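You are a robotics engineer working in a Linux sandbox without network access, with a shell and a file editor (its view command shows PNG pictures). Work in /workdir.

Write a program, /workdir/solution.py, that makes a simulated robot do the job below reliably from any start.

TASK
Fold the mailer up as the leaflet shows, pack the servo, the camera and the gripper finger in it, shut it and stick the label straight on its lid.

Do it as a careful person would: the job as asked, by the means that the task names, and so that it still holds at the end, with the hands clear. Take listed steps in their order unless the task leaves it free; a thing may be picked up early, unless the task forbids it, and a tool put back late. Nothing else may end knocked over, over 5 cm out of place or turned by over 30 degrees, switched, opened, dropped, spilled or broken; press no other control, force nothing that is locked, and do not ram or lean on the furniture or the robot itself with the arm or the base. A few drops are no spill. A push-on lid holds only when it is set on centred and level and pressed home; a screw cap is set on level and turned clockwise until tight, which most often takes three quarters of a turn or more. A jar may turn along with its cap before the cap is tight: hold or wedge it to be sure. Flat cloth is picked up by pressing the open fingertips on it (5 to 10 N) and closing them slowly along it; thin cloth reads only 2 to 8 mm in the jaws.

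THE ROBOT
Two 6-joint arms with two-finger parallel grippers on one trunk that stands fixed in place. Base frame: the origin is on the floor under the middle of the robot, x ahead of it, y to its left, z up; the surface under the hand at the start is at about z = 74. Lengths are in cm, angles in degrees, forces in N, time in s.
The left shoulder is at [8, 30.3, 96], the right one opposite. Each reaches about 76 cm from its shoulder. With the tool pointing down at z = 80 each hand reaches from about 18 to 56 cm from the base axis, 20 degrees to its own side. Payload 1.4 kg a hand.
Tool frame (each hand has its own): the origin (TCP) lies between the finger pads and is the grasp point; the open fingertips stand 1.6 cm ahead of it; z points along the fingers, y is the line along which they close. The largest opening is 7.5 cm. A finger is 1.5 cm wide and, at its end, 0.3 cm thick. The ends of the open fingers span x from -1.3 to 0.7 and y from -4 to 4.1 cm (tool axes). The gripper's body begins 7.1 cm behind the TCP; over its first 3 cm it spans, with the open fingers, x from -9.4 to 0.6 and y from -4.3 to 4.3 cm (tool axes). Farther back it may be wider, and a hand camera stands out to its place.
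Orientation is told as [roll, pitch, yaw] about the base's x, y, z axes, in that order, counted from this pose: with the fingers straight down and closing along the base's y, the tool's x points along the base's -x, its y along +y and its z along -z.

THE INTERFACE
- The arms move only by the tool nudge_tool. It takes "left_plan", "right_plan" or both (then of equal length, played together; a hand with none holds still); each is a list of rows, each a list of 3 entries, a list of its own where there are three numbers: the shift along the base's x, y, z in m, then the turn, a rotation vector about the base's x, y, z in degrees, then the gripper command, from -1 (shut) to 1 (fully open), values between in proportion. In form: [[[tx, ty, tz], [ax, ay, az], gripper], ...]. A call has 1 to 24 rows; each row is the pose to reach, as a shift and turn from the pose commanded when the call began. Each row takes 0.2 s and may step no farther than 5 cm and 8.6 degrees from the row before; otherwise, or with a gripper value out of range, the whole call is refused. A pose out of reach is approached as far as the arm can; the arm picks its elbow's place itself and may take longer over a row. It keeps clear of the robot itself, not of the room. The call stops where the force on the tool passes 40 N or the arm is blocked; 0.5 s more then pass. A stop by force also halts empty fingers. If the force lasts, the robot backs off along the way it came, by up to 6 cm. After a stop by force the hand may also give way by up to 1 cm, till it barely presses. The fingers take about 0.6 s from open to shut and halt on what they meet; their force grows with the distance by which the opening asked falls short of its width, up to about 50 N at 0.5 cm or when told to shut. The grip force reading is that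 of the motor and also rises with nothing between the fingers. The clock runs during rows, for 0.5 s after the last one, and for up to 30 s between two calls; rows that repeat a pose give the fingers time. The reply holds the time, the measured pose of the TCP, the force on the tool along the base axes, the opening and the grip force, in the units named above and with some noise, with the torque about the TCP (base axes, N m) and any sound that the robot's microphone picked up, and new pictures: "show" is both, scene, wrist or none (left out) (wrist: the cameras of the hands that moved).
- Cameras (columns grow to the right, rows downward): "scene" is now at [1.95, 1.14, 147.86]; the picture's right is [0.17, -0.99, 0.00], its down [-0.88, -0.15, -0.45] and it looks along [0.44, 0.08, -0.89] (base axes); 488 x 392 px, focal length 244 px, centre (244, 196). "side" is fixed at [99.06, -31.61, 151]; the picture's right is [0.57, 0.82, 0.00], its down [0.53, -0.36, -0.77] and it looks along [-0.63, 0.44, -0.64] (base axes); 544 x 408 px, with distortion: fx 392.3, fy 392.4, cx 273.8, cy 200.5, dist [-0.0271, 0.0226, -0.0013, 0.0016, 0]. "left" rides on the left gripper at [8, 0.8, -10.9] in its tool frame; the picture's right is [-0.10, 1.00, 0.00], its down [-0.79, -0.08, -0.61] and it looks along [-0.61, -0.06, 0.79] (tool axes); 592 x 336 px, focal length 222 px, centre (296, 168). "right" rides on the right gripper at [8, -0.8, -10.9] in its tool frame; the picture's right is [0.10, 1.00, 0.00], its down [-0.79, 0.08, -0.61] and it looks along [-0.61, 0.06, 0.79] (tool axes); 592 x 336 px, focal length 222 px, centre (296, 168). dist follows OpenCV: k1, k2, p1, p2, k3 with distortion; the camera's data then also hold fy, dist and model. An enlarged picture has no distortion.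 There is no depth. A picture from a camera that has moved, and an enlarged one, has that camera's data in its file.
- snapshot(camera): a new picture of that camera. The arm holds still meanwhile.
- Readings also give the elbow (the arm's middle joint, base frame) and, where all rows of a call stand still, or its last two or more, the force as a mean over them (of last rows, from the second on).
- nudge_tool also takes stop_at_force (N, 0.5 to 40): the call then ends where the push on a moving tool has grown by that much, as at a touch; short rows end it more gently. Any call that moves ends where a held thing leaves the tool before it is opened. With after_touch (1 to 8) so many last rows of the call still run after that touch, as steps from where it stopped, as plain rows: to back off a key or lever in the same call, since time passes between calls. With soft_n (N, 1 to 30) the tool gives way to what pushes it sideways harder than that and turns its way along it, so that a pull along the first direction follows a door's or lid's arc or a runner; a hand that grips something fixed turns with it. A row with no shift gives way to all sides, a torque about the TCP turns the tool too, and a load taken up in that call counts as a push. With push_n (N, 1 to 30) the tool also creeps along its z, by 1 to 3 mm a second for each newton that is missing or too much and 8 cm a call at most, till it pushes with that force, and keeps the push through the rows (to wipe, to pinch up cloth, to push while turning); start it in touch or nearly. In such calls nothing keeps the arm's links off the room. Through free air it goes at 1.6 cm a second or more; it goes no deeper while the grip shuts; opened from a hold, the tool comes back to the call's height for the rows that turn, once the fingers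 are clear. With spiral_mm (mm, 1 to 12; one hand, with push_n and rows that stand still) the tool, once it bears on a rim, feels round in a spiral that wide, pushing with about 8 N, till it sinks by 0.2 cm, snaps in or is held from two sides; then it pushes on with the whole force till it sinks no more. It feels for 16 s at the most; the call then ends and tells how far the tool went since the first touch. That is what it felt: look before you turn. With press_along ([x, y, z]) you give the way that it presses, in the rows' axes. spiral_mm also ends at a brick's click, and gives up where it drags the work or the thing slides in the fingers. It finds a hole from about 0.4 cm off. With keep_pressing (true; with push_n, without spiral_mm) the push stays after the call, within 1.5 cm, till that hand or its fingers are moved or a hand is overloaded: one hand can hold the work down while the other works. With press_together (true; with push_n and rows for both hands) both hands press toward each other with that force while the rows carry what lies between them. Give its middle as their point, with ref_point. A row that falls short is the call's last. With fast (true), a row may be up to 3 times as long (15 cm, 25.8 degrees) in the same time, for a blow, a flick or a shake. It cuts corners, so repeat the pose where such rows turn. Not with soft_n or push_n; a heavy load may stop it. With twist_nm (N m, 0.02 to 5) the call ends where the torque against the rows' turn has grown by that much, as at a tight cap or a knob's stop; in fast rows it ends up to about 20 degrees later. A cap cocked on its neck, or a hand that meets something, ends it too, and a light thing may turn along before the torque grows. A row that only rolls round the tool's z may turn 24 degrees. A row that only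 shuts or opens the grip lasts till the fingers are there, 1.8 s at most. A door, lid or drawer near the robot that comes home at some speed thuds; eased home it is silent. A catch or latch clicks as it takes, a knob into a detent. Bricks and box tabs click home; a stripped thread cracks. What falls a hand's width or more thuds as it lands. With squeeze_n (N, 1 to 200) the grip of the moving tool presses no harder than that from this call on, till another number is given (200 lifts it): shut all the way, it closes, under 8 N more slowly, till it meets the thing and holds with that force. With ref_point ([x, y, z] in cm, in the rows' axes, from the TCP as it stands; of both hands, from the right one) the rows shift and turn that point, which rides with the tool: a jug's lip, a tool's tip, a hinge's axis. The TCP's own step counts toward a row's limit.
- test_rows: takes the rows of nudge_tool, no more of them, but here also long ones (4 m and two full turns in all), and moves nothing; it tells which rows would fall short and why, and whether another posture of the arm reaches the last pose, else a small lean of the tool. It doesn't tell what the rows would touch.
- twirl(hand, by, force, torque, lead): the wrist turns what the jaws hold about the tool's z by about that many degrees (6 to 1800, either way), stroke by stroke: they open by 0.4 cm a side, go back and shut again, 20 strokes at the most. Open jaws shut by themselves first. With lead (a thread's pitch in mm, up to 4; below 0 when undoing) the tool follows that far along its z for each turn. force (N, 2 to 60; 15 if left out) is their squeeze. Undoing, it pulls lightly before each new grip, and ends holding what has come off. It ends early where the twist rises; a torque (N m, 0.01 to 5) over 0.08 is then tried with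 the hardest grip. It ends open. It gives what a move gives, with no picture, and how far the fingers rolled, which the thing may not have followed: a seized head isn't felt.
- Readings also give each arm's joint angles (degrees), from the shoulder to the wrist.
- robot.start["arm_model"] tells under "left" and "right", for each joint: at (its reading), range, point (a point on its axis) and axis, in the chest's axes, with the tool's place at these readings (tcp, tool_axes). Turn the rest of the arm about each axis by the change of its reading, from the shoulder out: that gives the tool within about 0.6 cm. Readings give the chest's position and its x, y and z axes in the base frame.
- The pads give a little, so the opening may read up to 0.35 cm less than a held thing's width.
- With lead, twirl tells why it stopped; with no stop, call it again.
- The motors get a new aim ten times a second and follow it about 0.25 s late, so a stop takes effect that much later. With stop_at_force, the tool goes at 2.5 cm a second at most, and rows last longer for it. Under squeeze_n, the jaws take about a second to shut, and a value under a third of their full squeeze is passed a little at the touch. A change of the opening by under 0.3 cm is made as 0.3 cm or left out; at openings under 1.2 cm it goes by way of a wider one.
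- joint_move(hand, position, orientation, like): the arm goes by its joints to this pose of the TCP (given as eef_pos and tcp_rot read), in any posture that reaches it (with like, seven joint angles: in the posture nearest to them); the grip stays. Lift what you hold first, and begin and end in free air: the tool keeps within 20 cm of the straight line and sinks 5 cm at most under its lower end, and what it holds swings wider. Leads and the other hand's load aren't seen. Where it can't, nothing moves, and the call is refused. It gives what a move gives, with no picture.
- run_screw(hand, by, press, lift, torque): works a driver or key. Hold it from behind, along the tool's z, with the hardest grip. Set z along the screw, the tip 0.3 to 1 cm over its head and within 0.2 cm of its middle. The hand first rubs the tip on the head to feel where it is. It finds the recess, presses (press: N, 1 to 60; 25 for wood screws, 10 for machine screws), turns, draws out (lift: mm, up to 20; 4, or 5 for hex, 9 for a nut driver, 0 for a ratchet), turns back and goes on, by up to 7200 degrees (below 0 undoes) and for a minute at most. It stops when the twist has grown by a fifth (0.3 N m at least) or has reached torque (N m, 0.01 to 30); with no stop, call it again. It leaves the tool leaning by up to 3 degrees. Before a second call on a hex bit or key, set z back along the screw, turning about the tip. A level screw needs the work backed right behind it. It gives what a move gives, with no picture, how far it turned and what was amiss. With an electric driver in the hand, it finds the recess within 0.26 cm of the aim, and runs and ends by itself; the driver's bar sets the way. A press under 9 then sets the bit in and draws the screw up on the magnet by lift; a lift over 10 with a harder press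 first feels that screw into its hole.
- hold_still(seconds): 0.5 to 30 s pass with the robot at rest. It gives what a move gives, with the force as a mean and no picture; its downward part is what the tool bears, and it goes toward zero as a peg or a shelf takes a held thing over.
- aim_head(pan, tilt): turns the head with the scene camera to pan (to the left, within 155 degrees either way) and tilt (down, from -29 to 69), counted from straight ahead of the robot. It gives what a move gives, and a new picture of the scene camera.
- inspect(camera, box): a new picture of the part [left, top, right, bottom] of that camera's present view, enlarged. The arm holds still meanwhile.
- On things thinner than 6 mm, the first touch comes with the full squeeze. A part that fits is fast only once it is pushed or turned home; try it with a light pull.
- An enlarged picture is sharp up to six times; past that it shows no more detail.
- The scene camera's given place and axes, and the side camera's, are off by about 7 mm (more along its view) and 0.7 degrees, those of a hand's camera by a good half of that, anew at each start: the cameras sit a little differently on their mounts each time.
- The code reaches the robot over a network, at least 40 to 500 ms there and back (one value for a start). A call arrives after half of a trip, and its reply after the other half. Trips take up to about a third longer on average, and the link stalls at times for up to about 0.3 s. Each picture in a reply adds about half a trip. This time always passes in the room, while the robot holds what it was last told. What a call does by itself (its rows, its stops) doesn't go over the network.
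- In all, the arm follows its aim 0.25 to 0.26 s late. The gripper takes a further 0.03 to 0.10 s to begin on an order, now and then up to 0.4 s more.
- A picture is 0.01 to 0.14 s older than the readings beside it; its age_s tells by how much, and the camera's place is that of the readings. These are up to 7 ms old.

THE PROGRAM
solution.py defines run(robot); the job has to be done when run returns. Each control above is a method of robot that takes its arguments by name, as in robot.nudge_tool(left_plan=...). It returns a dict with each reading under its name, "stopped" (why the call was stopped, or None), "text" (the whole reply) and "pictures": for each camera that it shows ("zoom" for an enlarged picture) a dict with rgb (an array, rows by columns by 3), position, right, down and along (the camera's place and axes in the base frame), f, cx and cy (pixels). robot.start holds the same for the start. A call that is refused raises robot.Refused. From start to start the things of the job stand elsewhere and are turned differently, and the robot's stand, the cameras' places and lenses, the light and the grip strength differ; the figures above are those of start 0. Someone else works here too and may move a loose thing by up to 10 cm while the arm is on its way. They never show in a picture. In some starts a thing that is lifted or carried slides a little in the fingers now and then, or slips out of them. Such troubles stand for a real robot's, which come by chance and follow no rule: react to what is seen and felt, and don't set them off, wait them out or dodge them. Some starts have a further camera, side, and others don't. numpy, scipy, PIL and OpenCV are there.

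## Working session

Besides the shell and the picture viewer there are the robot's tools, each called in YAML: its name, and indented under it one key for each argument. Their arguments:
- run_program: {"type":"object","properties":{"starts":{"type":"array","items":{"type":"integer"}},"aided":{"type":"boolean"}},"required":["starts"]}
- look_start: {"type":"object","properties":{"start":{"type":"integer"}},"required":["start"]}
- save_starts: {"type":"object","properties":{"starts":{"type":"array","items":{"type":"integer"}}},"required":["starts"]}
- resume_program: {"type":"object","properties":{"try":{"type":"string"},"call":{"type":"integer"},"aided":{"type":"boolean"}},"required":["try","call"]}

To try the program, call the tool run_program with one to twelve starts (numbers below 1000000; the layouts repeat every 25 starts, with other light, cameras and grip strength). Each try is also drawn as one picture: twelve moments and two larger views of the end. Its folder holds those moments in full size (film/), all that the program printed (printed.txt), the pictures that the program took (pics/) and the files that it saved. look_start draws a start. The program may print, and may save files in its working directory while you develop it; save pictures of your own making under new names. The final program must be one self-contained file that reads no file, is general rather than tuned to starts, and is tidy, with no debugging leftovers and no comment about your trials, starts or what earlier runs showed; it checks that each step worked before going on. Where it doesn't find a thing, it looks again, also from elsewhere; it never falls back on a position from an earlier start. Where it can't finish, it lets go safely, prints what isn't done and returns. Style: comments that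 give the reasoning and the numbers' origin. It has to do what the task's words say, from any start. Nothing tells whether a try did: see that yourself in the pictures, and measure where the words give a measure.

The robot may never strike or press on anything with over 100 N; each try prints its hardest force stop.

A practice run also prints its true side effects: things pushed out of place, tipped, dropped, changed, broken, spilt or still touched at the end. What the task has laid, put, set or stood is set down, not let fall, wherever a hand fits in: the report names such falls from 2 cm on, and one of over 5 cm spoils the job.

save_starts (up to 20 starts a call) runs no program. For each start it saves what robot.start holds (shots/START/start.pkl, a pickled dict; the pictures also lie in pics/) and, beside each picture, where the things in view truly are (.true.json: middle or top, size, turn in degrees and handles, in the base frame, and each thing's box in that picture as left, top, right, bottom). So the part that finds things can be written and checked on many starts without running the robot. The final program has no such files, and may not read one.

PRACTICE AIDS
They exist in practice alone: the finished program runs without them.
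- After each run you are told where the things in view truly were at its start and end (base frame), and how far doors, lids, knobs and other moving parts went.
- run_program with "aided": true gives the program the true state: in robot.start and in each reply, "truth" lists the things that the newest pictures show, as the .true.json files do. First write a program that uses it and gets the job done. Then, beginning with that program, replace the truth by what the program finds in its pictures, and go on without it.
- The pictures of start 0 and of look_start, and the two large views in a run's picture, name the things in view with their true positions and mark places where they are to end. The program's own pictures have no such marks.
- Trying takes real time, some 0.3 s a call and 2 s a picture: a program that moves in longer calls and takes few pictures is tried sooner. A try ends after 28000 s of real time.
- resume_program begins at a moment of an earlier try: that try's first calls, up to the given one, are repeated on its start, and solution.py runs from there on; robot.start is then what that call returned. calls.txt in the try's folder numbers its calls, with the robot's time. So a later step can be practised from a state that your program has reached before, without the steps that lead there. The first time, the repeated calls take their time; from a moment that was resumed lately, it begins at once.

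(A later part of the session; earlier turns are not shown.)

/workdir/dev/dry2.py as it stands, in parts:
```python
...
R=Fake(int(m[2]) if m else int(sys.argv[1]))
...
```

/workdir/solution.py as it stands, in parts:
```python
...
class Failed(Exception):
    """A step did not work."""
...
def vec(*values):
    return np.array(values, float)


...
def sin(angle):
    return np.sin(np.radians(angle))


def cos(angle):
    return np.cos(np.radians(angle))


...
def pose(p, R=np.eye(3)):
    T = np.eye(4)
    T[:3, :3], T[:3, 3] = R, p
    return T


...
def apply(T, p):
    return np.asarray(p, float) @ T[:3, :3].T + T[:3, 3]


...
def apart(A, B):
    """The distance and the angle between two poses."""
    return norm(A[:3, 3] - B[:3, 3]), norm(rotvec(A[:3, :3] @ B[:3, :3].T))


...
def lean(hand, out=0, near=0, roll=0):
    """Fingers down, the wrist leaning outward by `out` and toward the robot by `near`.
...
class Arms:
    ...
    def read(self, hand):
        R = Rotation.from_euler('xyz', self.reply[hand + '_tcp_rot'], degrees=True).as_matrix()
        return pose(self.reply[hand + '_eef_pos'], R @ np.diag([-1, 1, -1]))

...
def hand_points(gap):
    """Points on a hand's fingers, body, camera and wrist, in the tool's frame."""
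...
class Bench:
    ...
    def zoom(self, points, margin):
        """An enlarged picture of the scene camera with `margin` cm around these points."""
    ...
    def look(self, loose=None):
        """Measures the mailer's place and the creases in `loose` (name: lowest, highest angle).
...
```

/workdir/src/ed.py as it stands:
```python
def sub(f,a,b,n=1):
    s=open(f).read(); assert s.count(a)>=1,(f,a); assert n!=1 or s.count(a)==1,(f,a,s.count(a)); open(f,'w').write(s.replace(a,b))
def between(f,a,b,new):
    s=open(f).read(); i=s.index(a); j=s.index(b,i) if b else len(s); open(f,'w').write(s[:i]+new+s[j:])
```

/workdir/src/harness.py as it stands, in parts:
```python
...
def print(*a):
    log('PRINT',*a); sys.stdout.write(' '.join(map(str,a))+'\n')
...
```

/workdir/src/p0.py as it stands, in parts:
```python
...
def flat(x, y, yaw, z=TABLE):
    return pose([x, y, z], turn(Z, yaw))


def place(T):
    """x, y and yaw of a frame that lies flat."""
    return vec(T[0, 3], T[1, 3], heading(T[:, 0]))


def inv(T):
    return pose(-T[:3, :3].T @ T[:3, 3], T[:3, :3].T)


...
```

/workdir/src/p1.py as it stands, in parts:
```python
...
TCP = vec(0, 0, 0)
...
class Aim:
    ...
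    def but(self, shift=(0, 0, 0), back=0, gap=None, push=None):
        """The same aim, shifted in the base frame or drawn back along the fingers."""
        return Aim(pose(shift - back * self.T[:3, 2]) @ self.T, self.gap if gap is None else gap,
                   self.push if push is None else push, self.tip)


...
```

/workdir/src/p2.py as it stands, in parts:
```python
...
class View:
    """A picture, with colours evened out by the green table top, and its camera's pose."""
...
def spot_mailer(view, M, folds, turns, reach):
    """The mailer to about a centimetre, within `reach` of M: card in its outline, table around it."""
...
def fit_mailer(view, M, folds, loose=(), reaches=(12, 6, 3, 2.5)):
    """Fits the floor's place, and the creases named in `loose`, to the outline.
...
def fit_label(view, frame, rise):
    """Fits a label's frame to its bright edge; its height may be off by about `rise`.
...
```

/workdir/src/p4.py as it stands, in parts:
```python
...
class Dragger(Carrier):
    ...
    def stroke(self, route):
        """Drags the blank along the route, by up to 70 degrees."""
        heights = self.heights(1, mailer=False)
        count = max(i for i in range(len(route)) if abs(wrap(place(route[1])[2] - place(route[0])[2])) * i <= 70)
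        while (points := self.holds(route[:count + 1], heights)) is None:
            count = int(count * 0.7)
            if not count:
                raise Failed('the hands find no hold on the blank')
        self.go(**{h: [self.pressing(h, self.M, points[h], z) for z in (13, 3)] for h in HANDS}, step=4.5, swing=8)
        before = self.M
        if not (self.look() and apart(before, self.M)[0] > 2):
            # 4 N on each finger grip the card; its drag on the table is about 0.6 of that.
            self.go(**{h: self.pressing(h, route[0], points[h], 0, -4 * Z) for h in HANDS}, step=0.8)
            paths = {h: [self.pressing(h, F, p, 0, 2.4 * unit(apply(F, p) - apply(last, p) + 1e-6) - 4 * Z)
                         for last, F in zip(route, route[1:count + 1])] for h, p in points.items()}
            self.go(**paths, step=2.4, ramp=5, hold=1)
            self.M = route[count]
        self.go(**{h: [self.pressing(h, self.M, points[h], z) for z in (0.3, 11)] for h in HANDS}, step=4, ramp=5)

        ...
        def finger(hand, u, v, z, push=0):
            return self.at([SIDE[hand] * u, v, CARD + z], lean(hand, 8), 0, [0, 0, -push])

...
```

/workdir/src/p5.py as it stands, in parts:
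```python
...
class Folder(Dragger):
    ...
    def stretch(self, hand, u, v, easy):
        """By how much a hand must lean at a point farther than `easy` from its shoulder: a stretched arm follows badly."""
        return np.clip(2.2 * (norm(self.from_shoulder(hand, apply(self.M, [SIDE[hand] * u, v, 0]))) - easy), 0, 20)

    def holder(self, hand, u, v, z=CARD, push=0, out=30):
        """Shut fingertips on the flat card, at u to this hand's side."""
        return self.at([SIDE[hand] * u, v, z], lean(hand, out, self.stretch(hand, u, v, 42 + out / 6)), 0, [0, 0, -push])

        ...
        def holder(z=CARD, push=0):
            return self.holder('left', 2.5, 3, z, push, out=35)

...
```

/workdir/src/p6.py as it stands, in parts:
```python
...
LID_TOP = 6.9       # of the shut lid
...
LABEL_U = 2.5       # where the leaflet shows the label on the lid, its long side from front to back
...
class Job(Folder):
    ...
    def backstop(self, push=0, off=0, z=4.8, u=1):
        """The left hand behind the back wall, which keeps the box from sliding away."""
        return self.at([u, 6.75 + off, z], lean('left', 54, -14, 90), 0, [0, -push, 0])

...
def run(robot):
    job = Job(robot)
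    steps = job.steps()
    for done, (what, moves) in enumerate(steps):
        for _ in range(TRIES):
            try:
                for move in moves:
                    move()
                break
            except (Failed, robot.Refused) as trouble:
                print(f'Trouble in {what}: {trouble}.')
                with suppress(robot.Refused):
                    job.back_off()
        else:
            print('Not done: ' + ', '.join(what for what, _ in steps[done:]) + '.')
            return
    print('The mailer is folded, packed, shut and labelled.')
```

View /workdir/runs/120_start354/film.png

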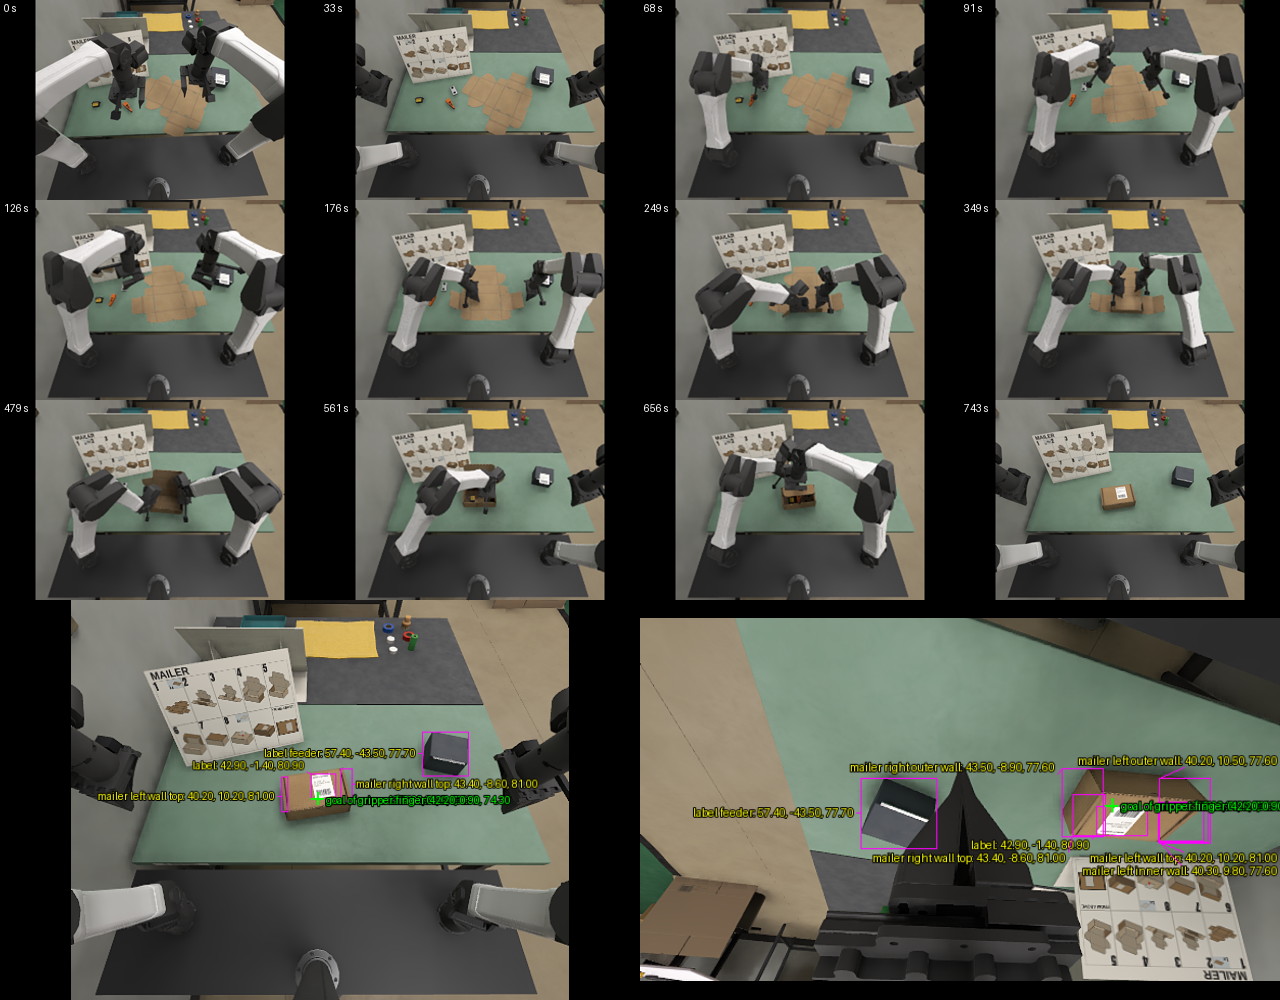

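```bash
cd /workdir; cat > /tmp/mont.py <<'E'
import sys,glob,json,cv2,numpy as np
sys.path.insert(0,'/workdir'); import solution as S
batch=sys.argv[1]; A=[];B=[];C=[]
for d in sorted(glob.glob(f'/workdir/runs/{batch}_*')):
    zs=sorted(glob.glob(d+'/pics/*_zoom.png')); rs=sorted(glob.glob(d+'/pics/*_right.png')); ls=sorted(glob.glob(d+'/pics/*_left.png'))
    num=lambda f:int(f.split('/')[-1].split('_')[0])
    lastleft=num(ls[-1]); firstright=min([num(r) for r in rs if num(r)>lastleft] or [9999])
    mid=[z for z in zs if lastleft<num(z)<firstright]
    def tile(f,w=400,h=320):
        im=cv2.imread(f); im=(255*(im/255.)**0.7).astype(np.uint8); im=cv2.resize(im,(w,h),interpolation=cv2.INTER_AREA)
        cv2.putText(im,d.split('start')[1]+' #'+str(num(f)),(4,16),0,0.55,(0,255,255),2); return im
    A.append(tile(mid[-2] if len(mid)>1 else zs[-1])); B.append(tile(zs[-1]))
    C.append(tile([r for r in rs if num(r)>lastleft][-2] if firstright<9999 else rs[-1],400,227))
for n,T in (('packed',A),('end',B),('lid',C)):
    T+= [T[0]*0]*(-len(T)%4)
    cv2.imwrite(f'/tmp/{n}_{batch}.png',np.vstack([np.hstack(T[i:i+4]) for i in range(0,len(T),4)]))
E
python3 /tmp/mont.py 120
```

```text
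(no output)
```

View /tmp/packed_120.png

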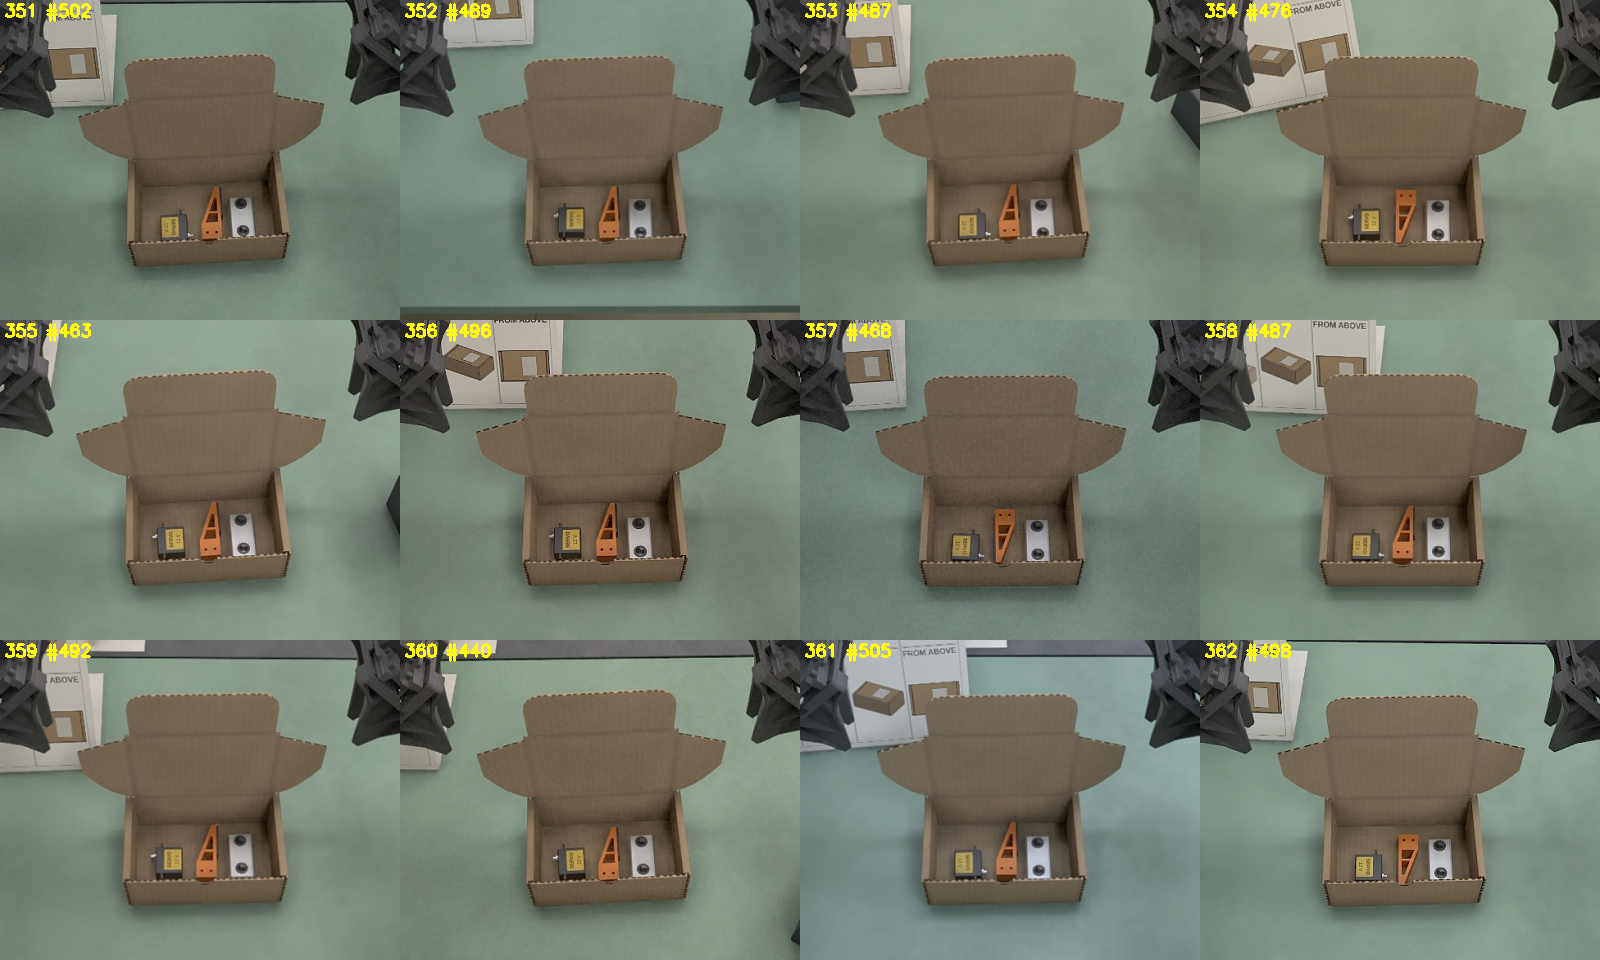

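View /tmp/end_120.png

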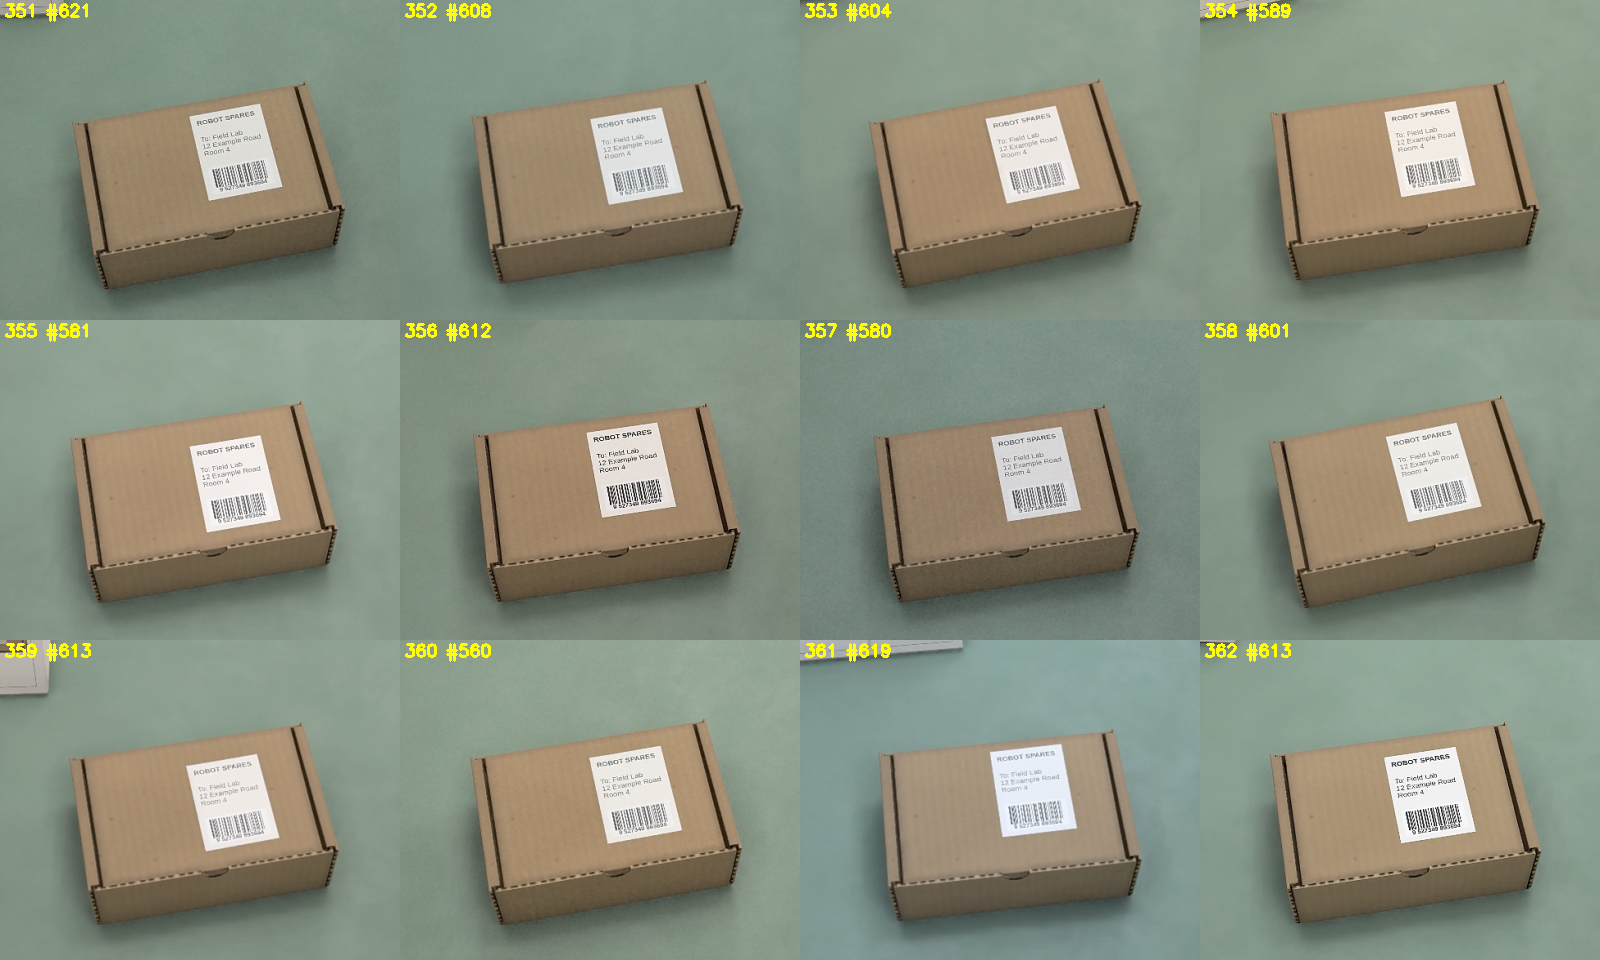

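```bash
cd /workdir; awk 'length>120{print FILENAME":"FNR": "length": "$0}' src/p?.py; python3 - <<'E'
import ast,re,collections
s=open('/workdir/solution.py').read(); t=ast.parse(s)
names=collections.Counter(re.findall(r'[A-Za-z_]\w*',s))
for n in ast.walk(t):
    if isinstance(n,(ast.FunctionDef,ast.ClassDef)) and names[n.name]<2: print('unused',n.name)
    if isinstance(n,ast.Assign):
        for x in ast.walk(n.targets[0]):
            if isinstance(x,ast.Name) and names[x.id]<2: print('unused var',x.id)
    if isinstance(n,(ast.Import,ast.ImportFrom)):
        for a in n.names:
            if names[a.asname or a.name]<2: print('unused import',a.name)
print(len(s.split('\n')))
E
grep -n -i -E "truth|open\(|trial|start [0-9]|debug|earlier|seen in|TODO" solution.py
```

```text
src/p1.py:153: 121:                           orientation=list(self.reply[hand + '_tcp_rot']), like=list(self.reply[hand + '_joint angles']))
src/p2.py:42: 121: SLOTS = [box(u - 0.3, u + 0.3, v - 1, v + 1) for u in (-9.16, 9.16) for v in (-3.2, 3.2)]    # in the floor, for the tabs
src/p4.py:199: 121:             gaps = [cdist(apply(a.T, hand_points(0)), apply(b.T, hand_points(0))).min() for a, b in zip(*goals.values())]
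src/p5.py:72: 123:         """By how much a hand must lean at a point farther than `easy` from its shoulder: a stretched arm follows badly."""
src/p5.py:77: 121:         return self.at([SIDE[hand] * u, v, z], lean(hand, out, self.stretch(hand, u, v, 42 + out / 6)), 0, [0, 0, -push])
src/p5.py:135: 123:                        other: [edge(other, 22, 11), self.holder(other, 4, 0, 9), self.holder(other, 4, 0, 1.5)]}, step=4.5)
src/p5.py:136: 122:             self.go(**{other: [self.holder(other, 4, 0, push=2), self.holder(other, 4, 0, push=press)]}, step=0.6, ramp=3)
src/p5.py:143: 122:             self.go(**{hand: edge(hand, 25, 10), other: [self.holder(other, 4, 0), self.holder(other, 4, 0, 10)]}, ramp=5)
src/p5.py:150: 124:         return self.at([2.4, -reach, z + 0.6 * abs(sin(out))], R, gap, [0, *push], vec(0, -np.sign(R[1, 1]) * gap / 2, 1.6))
src/p5.py:311: 122:         return aim(frame, [SIDE[hand] * 9.45, 10.3, 3.95], lean(hand, 0, attitude - 90), gap, tip=TCP).but(push=-push * Z)
src/p5.py:335: 121:             self.go(right=[self.back_ear('right', a, attitude, 0, 4) for a in np.linspace(start, half, 6)[1:]], step=1.5)
src/p5.py:366: 122:             point = s * (9.83 + 7.4 * cos(wall) + radius * cos(slope)), -1.5, 0.15 + 7.4 * sin(wall) + radius * sin(slope)
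src/p5.py:429: 124:         # The squeeze brings the tabs over their slots, but its friction holds the card up; so squeeze and press take turns.
src/p5.py:463: 128:                 self.go(**{hand: [now.but(up * Z + SIDE[hand] * out * self.M[:3, 0]) for out, up in ((1, 4), (3, 8), (7, 11))]})
src/p6.py:84: 122:         return aim(frame, point, turn(Z, -s * bend) @ lean(hand, out, 0, 90), gap, tip=TCP).but(back=back, push=-push * Z)
src/p6.py:115: 131:             self.go(left=[self.at([-16, 8, 12], lean('left', 38, -3, 80), 0), self.backstop(0, 2.2, 8, -3), self.backstop(0, 1.5)])
src/p6.py:187: 123:                                      (48, 108, 4.3, 0, (3, 2.5)), (51, 118, 4.3, 0, (2.5, 2.5)), (58, 118, 4.2, 0, (2, 3)),
src/p6.py:203: 125:         self.go(right=[finger(max(lid, low), push) for low, push in ((72, 2), (80, 4), (88, 6), (90, 15))], step=0.7, hold=2)
src/p6.py:206: 123:         self.go(right=[finger(90, 0), finger(90, 0, 6)], left=[self.backstop(0, 1), self.backstop(0, 1.5, 10, -5)], ramp=5)
src/p6.py:289: 124:         frame, share = fit_label(self.zoom(apply(self.M, [0, 0, LID_TOP]), 13), self.M @ pose([LABEL_U, 0, LID_TOP]), 0.003)
src/p6.py:320: 121:                 ('folding the right side', [self.raise_back_wall, partial(self.fold_side, 'right'), self.change_holder]),
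src/p6.py:325: 135:                 ('shutting the lid', [self.tuck_flap, self.press_lid]), ('sticking the label on', [self.take_label, self.stick_label])]
2231
1800:        def press_open():
1809:                press_open()
1816:                press_open()
```

```bash
cd /workdir/src; cp ../solution.py /tmp/sol120.py; python3 - <<'E'
from ed import *
sub('p1.py',"""                          orientation=list(self.reply[hand + '_tcp_rot']), like=list(self.reply[hand + '_joint angles']))""",
"""                          orientation=list(self.reply[hand + '_tcp_rot']),
                          like=list(self.reply[hand + '_joint angles']))""")
sub('p2.py',"    # in the floor, for the tabs","    # for the walls' tabs")
sub('p4.py',"""            gaps = [cdist(apply(a.T, hand_points(0)), apply(b.T, hand_points(0))).min() for a, b in zip(*goals.values())]""",
"""            gaps = [cdist(apply(a.T, hand_points(0)), apply(b.T, hand_points(0))).min()
                    for a, b in zip(*goals.values())]""")
sub('p5.py','"""By how much a hand must lean at a point farther than `easy` from its shoulder: a stretched arm follows badly."""','"""How far a hand leans at a point farther than `easy` from its shoulder: a stretched arm follows badly."""')
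sub('p5.py',"lean(hand, out, self.stretch(hand, u, v, 42 + out / 6)), 0, [0, 0, -push])","lean(hand, out, self.stretch(hand, u, v, 42 + out / 6)),\n                       0, [0, 0, -push])")
sub('p5.py',"self.holder(other, 4, 0, 1.5)]}, step=4.5)","self.holder(other, 4, 0, 1.5)]},\n                    step=4.5)")
sub('p5.py',"self.holder(other, 4, 0, push=press)]}, step=0.6, ramp=3)","self.holder(other, 4, 0, push=press)]},\n                    step=0.6, ramp=3)")
sub('p5.py',"self.holder(other, 4, 0, 10)]}, ramp=5)","self.holder(other, 4, 0, 10)]},\n                    ramp=5)")
sub('p5.py',"R, gap, [0, *push], vec(0, -np.sign(R[1, 1]) * gap / 2, 1.6))","R, gap, [0, *push],\n                       vec(0, -np.sign(R[1, 1]) * gap / 2, 1.6))")
sub('p5.py',"lean(hand, 0, attitude - 90), gap, tip=TCP).but(push=-push * Z)","lean(hand, 0, attitude - 90), gap,\n                   tip=TCP).but(push=-push * Z)")
sub('p5.py',"for a in np.linspace(start, half, 6)[1:]], step=1.5)","for a in np.linspace(start, half, 6)[1:]],\n                    step=1.5)")
sub('p5.py',"point = s * (9.83 + 7.4 * cos(wall) + radius * cos(slope)), -1.5, 0.15 + 7.4 * sin(wall) + radius * sin(slope)","point = (s * (9.83 + 7.4 * cos(wall) + radius * cos(slope)), -1.5,\n                     0.15 + 7.4 * sin(wall) + radius * sin(slope))")
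sub('p5.py',"# The squeeze brings the tabs over their slots, but its friction holds the card up; so squeeze and press take turns.","# The squeeze brings the tabs over their slots, but its friction holds the card up;\n        # so squeeze and press take turns.")
sub('p5.py',"self.M[:3, 0]) for out, up in ((1, 4), (3, 8), (7, 11))]})","self.M[:3, 0])\n                                  for out, up in ((1, 4), (3, 8), (7, 11))]})")
sub('p6.py',"lean(hand, out, 0, 90), gap, tip=TCP).but(back=back, push=-push * Z)","lean(hand, out, 0, 90), gap,\n                   tip=TCP).but(back=back, push=-push * Z)")
sub('p6.py',"lean('left', 38, -3, 80), 0), self.backstop(0, 2.2, 8, -3), self.backstop(0, 1.5)])","lean('left', 38, -3, 80), 0),\n                          self.backstop(0, 2.2, 8, -3), self.backstop(0, 1.5)])")
sub('p6.py',"""(51, 118, 4.3, 0, (2.5, 2.5)), (58, 118, 4.2, 0, (2, 3)),
                                     (64,""","""(51, 118, 4.3, 0, (2.5, 2.5)),
                                     (58, 118, 4.2, 0, (2, 3)), (64,""")
sub('p6.py',"(88, 6), (90, 15))], step=0.7, hold=2)","(88, 6), (90, 15))],\n                step=0.7, hold=2)")
sub('p6.py',"finger(90, 0, 6)], left=[self.backstop(0, 1), self.backstop(0, 1.5, 10, -5)], ramp=5)","finger(90, 0, 6)],\n                left=[self.backstop(0, 1), self.backstop(0, 1.5, 10, -5)], ramp=5)")
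sub('p6.py',"""('folding the right side', [self.raise_back_wall, partial(self.fold_side, 'right'), self.change_holder]),""","""('folding the right side',
                 [self.raise_back_wall, partial(self.fold_side, 'right'), self.change_holder]),""")
sub('p6.py',"""self.press_lid]), ('sticking the label on'""","""self.press_lid]),
                ('sticking the label on'""")
E
./mk.sh; python3 -c "
import ast,difflib
a,b=(ast.unparse(ast.parse(open(f).read())).split('\n') for f in ('/tmp/sol120.py','/workdir/solution.py'))
print('\n'.join(l for l in difflib.unified_diff(a,b,n=0,lineterm='')))"
python3 - <<'E'
from ed import *
sub('p6.py','''        frame, share = fit_label(self.zoom(apply(self.M, [0, 0, LID_TOP]), 13), self.M @ pose([LABEL_U, 0, LID_TOP]), 0.003)
        if share < 0.4:
            raise Failed('the label is not on the lid')
''','''        self.look()
        wanted = self.M @ pose([LABEL_U, 0, LID_TOP])
        seen, share = fit_label(self.zoom(wanted[:3, 3], 13), wanted, 0.003)
        if share < 0.4 or apart(seen, wanted)[1] > 5:
            raise Failed('the label is not straight on the lid')
''')
sub('p6.py','''            except (Failed, robot.Refused) as trouble:
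                print(f'Trouble in {what}: {trouble}.')
''','''            # A fit that finds nothing to work on in its picture raises ValueError.
            except (Failed, ValueError, robot.Refused) as trouble:
                print(f'Trouble in {what}: {trouble}.')
''')
E
./mk.sh; awk 'length>120' ../solution.py; sed -n '/^def run/,$p' ../solution.py
```

```text
--- 
+++ 
@@ -1239 +1239 @@
-        """By how much a hand must lean at a point farther than `easy` from its shoulder: a stretched arm follows badly."""
+        """How far a hand leans at a point farther than `easy` from its shoulder: a stretched arm follows badly."""
def run(robot):
    job = Job(robot)
    steps = job.steps()
    for done, (what, moves) in enumerate(steps):
        for _ in range(TRIES):
            try:
                for move in moves:
                    move()
                break
            # A fit that finds nothing to work on in its picture raises ValueError.
            except (Failed, ValueError, robot.Refused) as trouble:
                print(f'Trouble in {what}: {trouble}.')
                with suppress(robot.Refused):
                    job.back_off()
        else:
            print('Not done: ' + ', '.join(what for what, _ in steps[done:]) + '.')
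            return
    print('The mailer is folded, packed, shut and labelled.')
```

```bash
cd /workdir; cat > /tmp/endchk.py <<'E'
import sys,glob,json,cv2,numpy as np
sys.path.insert(0,'/workdir'); import solution as S
np.set_printoptions(legacy='1.25',suppress=True,precision=1,linewidth=200)
folds={k:90 for k in S.PANELS if k!='floor'}
for d in sorted(glob.glob(f'/workdir/runs/{sys.argv[1]}_*')):
    f=sorted(glob.glob(d+'/pics/*_zoom.png'))[-1]; j=json.load(open(f[:-3]+'json'))
    j=j.get('camera',j) if isinstance(j.get('camera'),dict) else j
    v=S.View(dict(j,rgb=cv2.imread(f)[:,:,::-1]))
    s,M=S.spot_mailer(v,S.flat(42,1,-80),folds,range(-20,21,4),5)
    M,_,n=S.fit_mailer(v,M,folds)
    w=M@S.pose([2.5,0,6.9]); seen,share=S.fit_label(v,w,0.003)
    print(d[-3:],S.place(M),n,'label',S.place(S.inv(M)@seen),round(share,2))
E
python3 /tmp/endchk.py 120
```

```text
351 [ 42.4   2.1 -78.2] 83 label [2.6 0.8 0.2] 0.95
352 [ 42.7   0.6 -79.7] 102 label [ 2.5 -0.   0.6] 0.78
353 [ 41.4   1.6 -77.3] 83 label [2.5 0.3 0.2] 1.0
354 [ 41.8   1.5 -80.3] 117 label [2.4 0.7 0.7] 0.89
355 [ 41.    0.7 -79.6] 83 label [ 2.7 -0.6 -0.2] 1.0
356 [ 40.4   1.1 -81. ] 83 label [2.3 0.9 0.6] 1.0
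357 [ 40.9   0.1 -80.7] 79 label [2.7 0.5 0.5] 1.0
358 [ 42.6   1.5 -76.7] 162 label [ 2.6  0.3 -0. ] 0.78
359 [ 42.3   1.4 -79.4] 147 label [ 2.6 -0.3  1.2] 0.78
360 [ 42.4   1.6 -79.1] 75 label [3.  0.2 0.5] 0.63
361 [ 41.7   0.6 -82.9] 69 label [2.5 0.9 0.7] 1.0
362 [ 42.5   0.6 -80.2] 112 label [2.3 0.4 0.4] 0.83
```

```bash
cd /workdir/src; python3 dry.py "[18]" -q | grep -E "ok|FAIL|Error"; cp -r /workdir/src /workdir/src_bak_121; cd /tmp; python3 -c "import sys; sys.path.insert(0,'/workdir'); import solution"; grep -c dev_run /workdir/solution.py
```

```text
   stroke [  43.8   -4.4 -100. ] -> [ 40.  -4. -90.]
   ok 320 556 work [ 40.  -4. -90.] tests 99 
0
```

run_program:
  starts: [363,364,365,366,367,368,369,370,371,372,373,374]

```text
start 363: the program ran to its end; ended at 895 s after 597 calls; force stops 0; side effects: none; picture: runs/121_start363/film.png
truly, at the start (base frame, cm): mailer middle [42.4, -11.1, 74.1], turned 11.0 degrees; servo middle [27.7, 30.7, 74.9], turned 35.0 degrees; mailer inside top [42.4, -10.7, 74.3], turned 11.0 degrees; camera middle [37.2, 29.1, 74.9], turned -50.0 degrees; gripper finger middle [47.8, 28.8, 74.9], turned -98.0 degrees; label middle [36.9, -34.7, 81.5], turned -128.0 degrees; mailer left back ear middle [28.6, -4.2, 74.1], turned to 0.0 degrees (shut 90.0, open 0.0); mailer left outer wall middle [29.4, -13.6, 74.1], turned to -0.0 degrees (shut 90.0, open 0.0); mailer left wall top middle [25.8, -14.3, 74.1], turned to -0.0 degrees (shut 90.0, open 0.0); mailer left inner wall middle [22.1, -15.0, 74.1], turned to -0.0 degrees (shut 90.0, open 0.0); mailer tuck flap middle [37.1, 16.3, 74.1], turned to -0.0 degrees (shut 90.0, open 0.0); mailer left lid wing middle [27.8, 5.4,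 74.1], turned to 0.0 degrees (shut 90.0, open 0.0); mailer lid middle [38.8, 7.5, 74.1], turned to -0.0 degrees (shut 90.0, open 0.0); mailer back wall middle [40.6, -1.7, 74.1], turned to -0.0 degrees (shut 90.0, open 0.0); mailer left front ear middle [32.2, -22.7, 74.1], turned to -0.0 degrees (shut 90.0, open 0.0); mailer front wall middle [44.2, -20.5, 74.1], turned to 0.0 degrees (shut 90.0, open 0.0)
truly, at the end (base frame, cm): mailer middle [41.6, 1.6, 74.1], turned -80.0 degrees; servo middle [39.9, 6.6, 75.2], turned 8.0 degrees; mailer inside top [42.0, 1.7, 74.3], turned -80.0 degrees; camera middle [41.8, -3.2, 75.2], turned 8.0 degrees; gripper finger middle [42.3, 1.3, 75.2], turned 8.0 degrees; label middle [42.8, -0.9, 80.9], turned -80.0 degrees; label feeder middle [40.3, -37.3, 77.7], turned -128.0 degrees; mailer left wall top middle [40.0, 11.0, 81.0], turned to 88.9 degrees (shut 90.0, open 0.0); mailer left front ear middle [36.7, 10.4, 77.5], turned to 89.6 degrees (shut 90.0, open 0.0); mailer left outer wall middle [40.0, 11.3, 77.6], turned to 89.6 degrees (shut 90.0, open 0.0); mailer left lid wing middle [40.2, 10.3, 78.2], turned to 88.5 degrees (shut 90.0, open 0.0); mailer left inner wall middle [40.1, 10.7, 77.6], turned to 91.0 degrees (shut 90.0, open 0.0); mailer left back ear middle [43.3, 11.6, 77.4], turned to 89.6 degrees (shut 90.0, open 0.0); mailer right wall top middle [43.2, -7.8, 81.0], turned to 88.7 degrees (shut 90.0, open 0.0); mailer right front ear middle [39.8, -8.3, 77.5], turned to 89.6 degrees (shut 90.0, open 0.0); light switch rocker middle [60.0, 53.4, 119.3], turned to 7.0 degrees (shut -7.0, open 7.0)
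truly, parts that move: mailer left back ear turns from 90 (shut) to 0 (open) degrees: 0 at the start, 0 to 172 on the way, 89.6 at the end; mailer left outer wall turns from 90 (shut) to 0 (open) degrees: -0 at the start, -0.1 to 90.4 on the way, 89.6 at the end; mailer left wall top turns from 90 (shut) to 0 (open) degrees: -0 at the start, -2.1 to 90.9 on the way, 88.9 at the end; mailer left inner wall turns from 90 (shut) to 0 (open) degrees: -0 at the start, -0 to 140.1 on the way, 91 at the end; mailer tuck flap turns from 90 (shut) to 0 (open) degrees: -0 at the start, -0.4 to 122.1 on the way, 88.5 at the end; mailer left lid wing turns from 90 (shut) to 0 (open) degrees: 0 at the start, 0 to 92.8 on the way, 88.5 at the end; mailer lid turns from 90 (shut) to 0 (open) degrees: -0 at the start, -0.8 to 91.2 on the way, 91.1 at the end; mailer back wall turns from 90 (shut) to 0 (open) degrees: -0 at the start, -0.1 to 91.1 on the way, 91.1 at the end
Trouble in packing the servo: a move ended early: stopped in row 4 (left hand): the held thing left the tool; the commanded pose is now the measured one.
The mailer is folded, packed, shut and labelled.

start 364: the program ran to its end; ended at 833 s after 637 calls; force stops 0; side effects: none; picture: runs/121_start364/film.png
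truly, at the start (base frame, cm): mailer middle [36.4, 0.5, 74.1], turned -78.0 degrees; servo middle [47.9, 34.4, 74.9], turned 139.0 degrees; mailer inside top [36.8, 0.6, 74.3], turned -78.0 degrees; camera middle [28.0, 34.9, 74.9], turned 90.0 degrees; gripper finger middle [36.7, 31.0, 74.9], turned 34.0 degrees; label middle [60.9, -36.9, 81.5], turned -127.0 degrees; mailer front wall middle [27.1, -1.5, 74.1], turned to 0.0 degrees (shut 90.0, open 0.0); mailer right front ear middle [29.8, -13.5, 74.1], turned to -0.0 degrees (shut 90.0, open 0.0); mailer left inner wall middle [31.9, 20.7, 74.1], turned to 0.0 degrees (shut 90.0, open 0.0); mailer right outer wall middle [39.3, -12.4, 74.1], turned to 0.0 degrees (shut 90.0, open 0.0); mailer left wall top middle [32.7, 17.1, 74.1], turned to 0.0 degrees (shut 90.0, open 0.0); mailer left front ear middle [24.6, 10.4, 74.1], turned to -0.0 degrees (shut 90.0, open 0.0); mailer right wall top middle [40.1, -16.1, 74.1], turned to 0.0 degrees (shut 90.0, open 0.0); mailer left back ear middle [42.9, 14.5, 74.1], turned to 0.0 degrees (shut 90.0, open 0.0); mailer left outer wall middle [33.5, 13.4, 74.1], turned to 0.0 degrees (shut 90.0, open 0.0); mailer back wall middle [45.7, 2.6, 74.1], turned to -0.0 degrees (shut 90.0, open 0.0)
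truly, at the end (base frame, cm): mailer middle [42.1, 0.1, 74.1], turned -80.0 degrees; servo middle [40.2, 4.1, 75.2], turned -172.0 degrees; mailer inside top [42.5, 0.2, 74.3], turned -80.0 degrees; camera middle [42.7, -4.6, 75.2], turned 10.0 degrees; gripper finger middle [42.9, -0.4, 75.2], turned 9.0 degrees; label middle [44.3, -2.1, 81.0], turned -79.0 degrees; mailer left wall top middle [40.5, 9.5, 81.0], turned to 83.9 degrees (shut 90.0, open 0.0); mailer left front ear middle [37.1, 8.9, 77.5], turned to 89.5 degrees (shut 90.0, open 0.0); mailer right wall top middle [43.8, -9.2, 81.0], turned to 88.1 degrees (shut 90.0, open 0.0); mailer right front ear middle [40.4, -9.8, 77.5], turned to 89.5 degrees (shut 90.0, open 0.0); mailer left outer wall middle [40.4, 9.8, 77.6], turned to 89.6 degrees (shut 90.0, open 0.0); mailer left inner wall middle [40.6, 9.2, 77.7], turned to 95.6 degrees (shut 90.0, open 0.0); mailer left lid wing middle [40.7, 8.8, 78.2], turned to 89.1 degrees (shut 90.0, open 0.0); mailer left back ear middle [43.8, 10.1, 77.4], turned to 89.6 degrees (shut 90.0, open 0.0); mailer right outer wall middle [43.8, -9.6, 77.6], turned to 89.6 degrees (shut 90.0, open 0.0); mailer right lid wing middle [43.7, -8.5, 78.2], turned to 88.4 degrees (shut 90.0, open 0.0)
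truly, parts that move: mailer front wall turns from 90 (shut) to 0 (open) degrees: 0 at the start, 0 to 152 on the way, 89.3 at the end; mailer right front ear turns from 90 (shut) to 0 (open) degrees: -0 at the start, -43.7 to 172 on the way, 89.5 at the end; mailer left inner wall turns from 90 (shut) to 0 (open) degrees: 0 at the start, 0 to 139.7 on the way, 95.6 at the end; mailer right outer wall turns from 90 (shut) to 0 (open) degrees: 0 at the start, -0.1 to 90.4 on the way, 89.6 at the end; mailer left wall top turns from 90 (shut) to 0 (open) degrees: 0 at the start, -2.3 to 86 on the way, 83.9 at the end; mailer left front ear turns from 90 (shut) to 0 (open) degrees: -0 at the start, -43.7 to 172 on the way, 89.5 at the end; mailer right wall top turns from 90 (shut) to 0 (open) degrees: 0 at the start, -1.7 to 90.6 on the way, 88.1 at the end; mailer left back ear turns from 90 (shut) to 0 (open) degrees: 0 at the start, 0 to 170.8 on the way, 89.6 at the end
The mailer is folded, packed, shut and labelled.

start 365: the program ran to its end; ended at 844 s after 566 calls; force stops 0; side effects: none; picture: runs/121_start365/film.png
truly, at the start (base frame, cm): mailer middle [37.6, -10.2, 74.1], turned -112.0 degrees; servo middle [30.5, 35.8, 74.9], turned 7.0 degrees; mailer inside top [38.0, -10.3, 74.3], turned -112.0 degrees; camera middle [55.5, 6.6, 74.9], turned 122.0 degrees; gripper finger middle [49.5, 23.2, 74.9], turned 36.0 degrees; label middle [57.3, -42.2, 81.5], turned -78.0 degrees; mailer front wall middle [28.7, -6.7, 74.1], turned to 0.0 degrees (shut 90.0, open 0.0); mailer right front ear middle [24.3, -18.1, 74.1], turned to -0.0 degrees (shut 90.0, open 0.0); mailer right outer wall middle [32.7, -22.5, 74.1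], turned to 0.0 degrees (shut 90.0, open 0.0); mailer right wall top middle [31.3, -26.0, 74.1], turned to 0.0 degrees (shut 90.0, open 0.0); mailer right inner wall middle [30.0, -29.4, 74.1], turned to 0.0 degrees (shut 90.0, open 0.0); mailer right back ear middle [41.8, -25.1, 74.1], turned to 0.0 degrees (shut 90.0, open 0.0); mailer back wall middle [46.5, -13.7, 74.1], turned to -0.0 degrees (shut 90.0, open 0.0); mailer left front ear middle [33.3, 4.7, 74.1], turned to -0.0 degrees (shut 90.0, open 0.0); mailer left outer wall middle [42.5, 2.1, 74.1], turned to 0.0 degrees (shut 90.0, open 0.0); mailer left back ear middle [50.9, -2.3, 74.1], turned to 0.0 degrees (shut 90.0, open 0.0)
truly, at the end (base frame, cm): mailer middle [41.8, 1.2, 74.1], turned -81.0 degrees; servo middle [39.9, 5.9, 75.2], turned 8.0 degrees; mailer inside top [42.2, 1.2, 74.3], turned -81.0 degrees; camera middle [41.7, -4.0, 75.2], turned -172.0 degrees; gripper finger middle [42.8, 0.5, 75.2], turned 8.0 degrees; label middle [43.0, -0.9, 80.9], turned -81.0 degrees; mailer left wall top middle [40.4, 10.6, 81.0], turned to 89.2 degrees (shut 90.0, open 0.0); mailer left front ear middle [37.0, 10.1, 77.5], turned to 89.5 degrees (shut 90.0, open 0.0); mailer left outer wall middle [40.3, 10.9, 77.6], turned to 89.6 degrees (shut 90.0, open 0.0); mailer left lid wing middle [40.5, 9.9, 78.2], turned to 88.6 degrees (shut 90.0, open 0.0); mailer left inner wall middle [40.4, 10.3, 77.6], turned to 90.7 degrees (shut 90.0, open 0.0); mailer right wall top middle [43.2, -8.2, 81.0], turned to 89.1 degrees (shut 90.0, open 0.0); mailer right front ear middle [39.8, -8.7, 77.5], turned to 89.5 degrees (shut 90.0, open 0.0); mailer left back ear middle [43.6, 11.1, 77.4], turned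 to 89.6 degrees (shut 90.0, open 0.0); light switch rocker middle [60.0, 53.4, 119.3], turned to 7.0 degrees (shut -7.0, open 7.0); mailer right outer wall middle [43.3, -8.6, 77.6], turned to 89.6 degrees (shut 90.0, open 0.0)
truly, parts that move: mailer front wall turns from 90 (shut) to 0 (open) degrees: 0 at the start, 0 to 158.1 on the way, 89.3 at the end; mailer right front ear turns from 90 (shut) to 0 (open) degrees: -0 at the start, -64.2 to 172 on the way, 89.5 at the end; mailer right outer wall turns from 90 (shut) to 0 (open) degrees: 0 at the start, -0.1 to 90.5 on the way, 89.6 at the end; mailer right wall top turns from 90 (shut) to 0 (open) degrees: 0 at the start, -2.2 to 91.4 on the way, 89.1 at the end; mailer right inner wall turns from 90 (shut) to 0 (open) degrees: 0 at the start, 0 to 138.7 on the way, 91.1 at the end; mailer right back ear turns from 90 (shut) to 0 (open) degrees: 0 at the start, 0 to 172 on the way, 89.6 at the end; mailer back wall turns from 90 (shut) to 0 (open) degrees: -0 at the start, -0 to 91.1 on the way, 91.1 at the end; mailer left front ear turns from 90 (shut) to 0 (open) degrees: -0 at the start, -64.2 to 172 on the way, 89.5 at the end
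The mailer is folded, packed, shut and labelled.

start 366: the program ran to its end; ended at 958 s after 592 calls; force stops 0; side effects: none; picture: runs/121_start366/film.png
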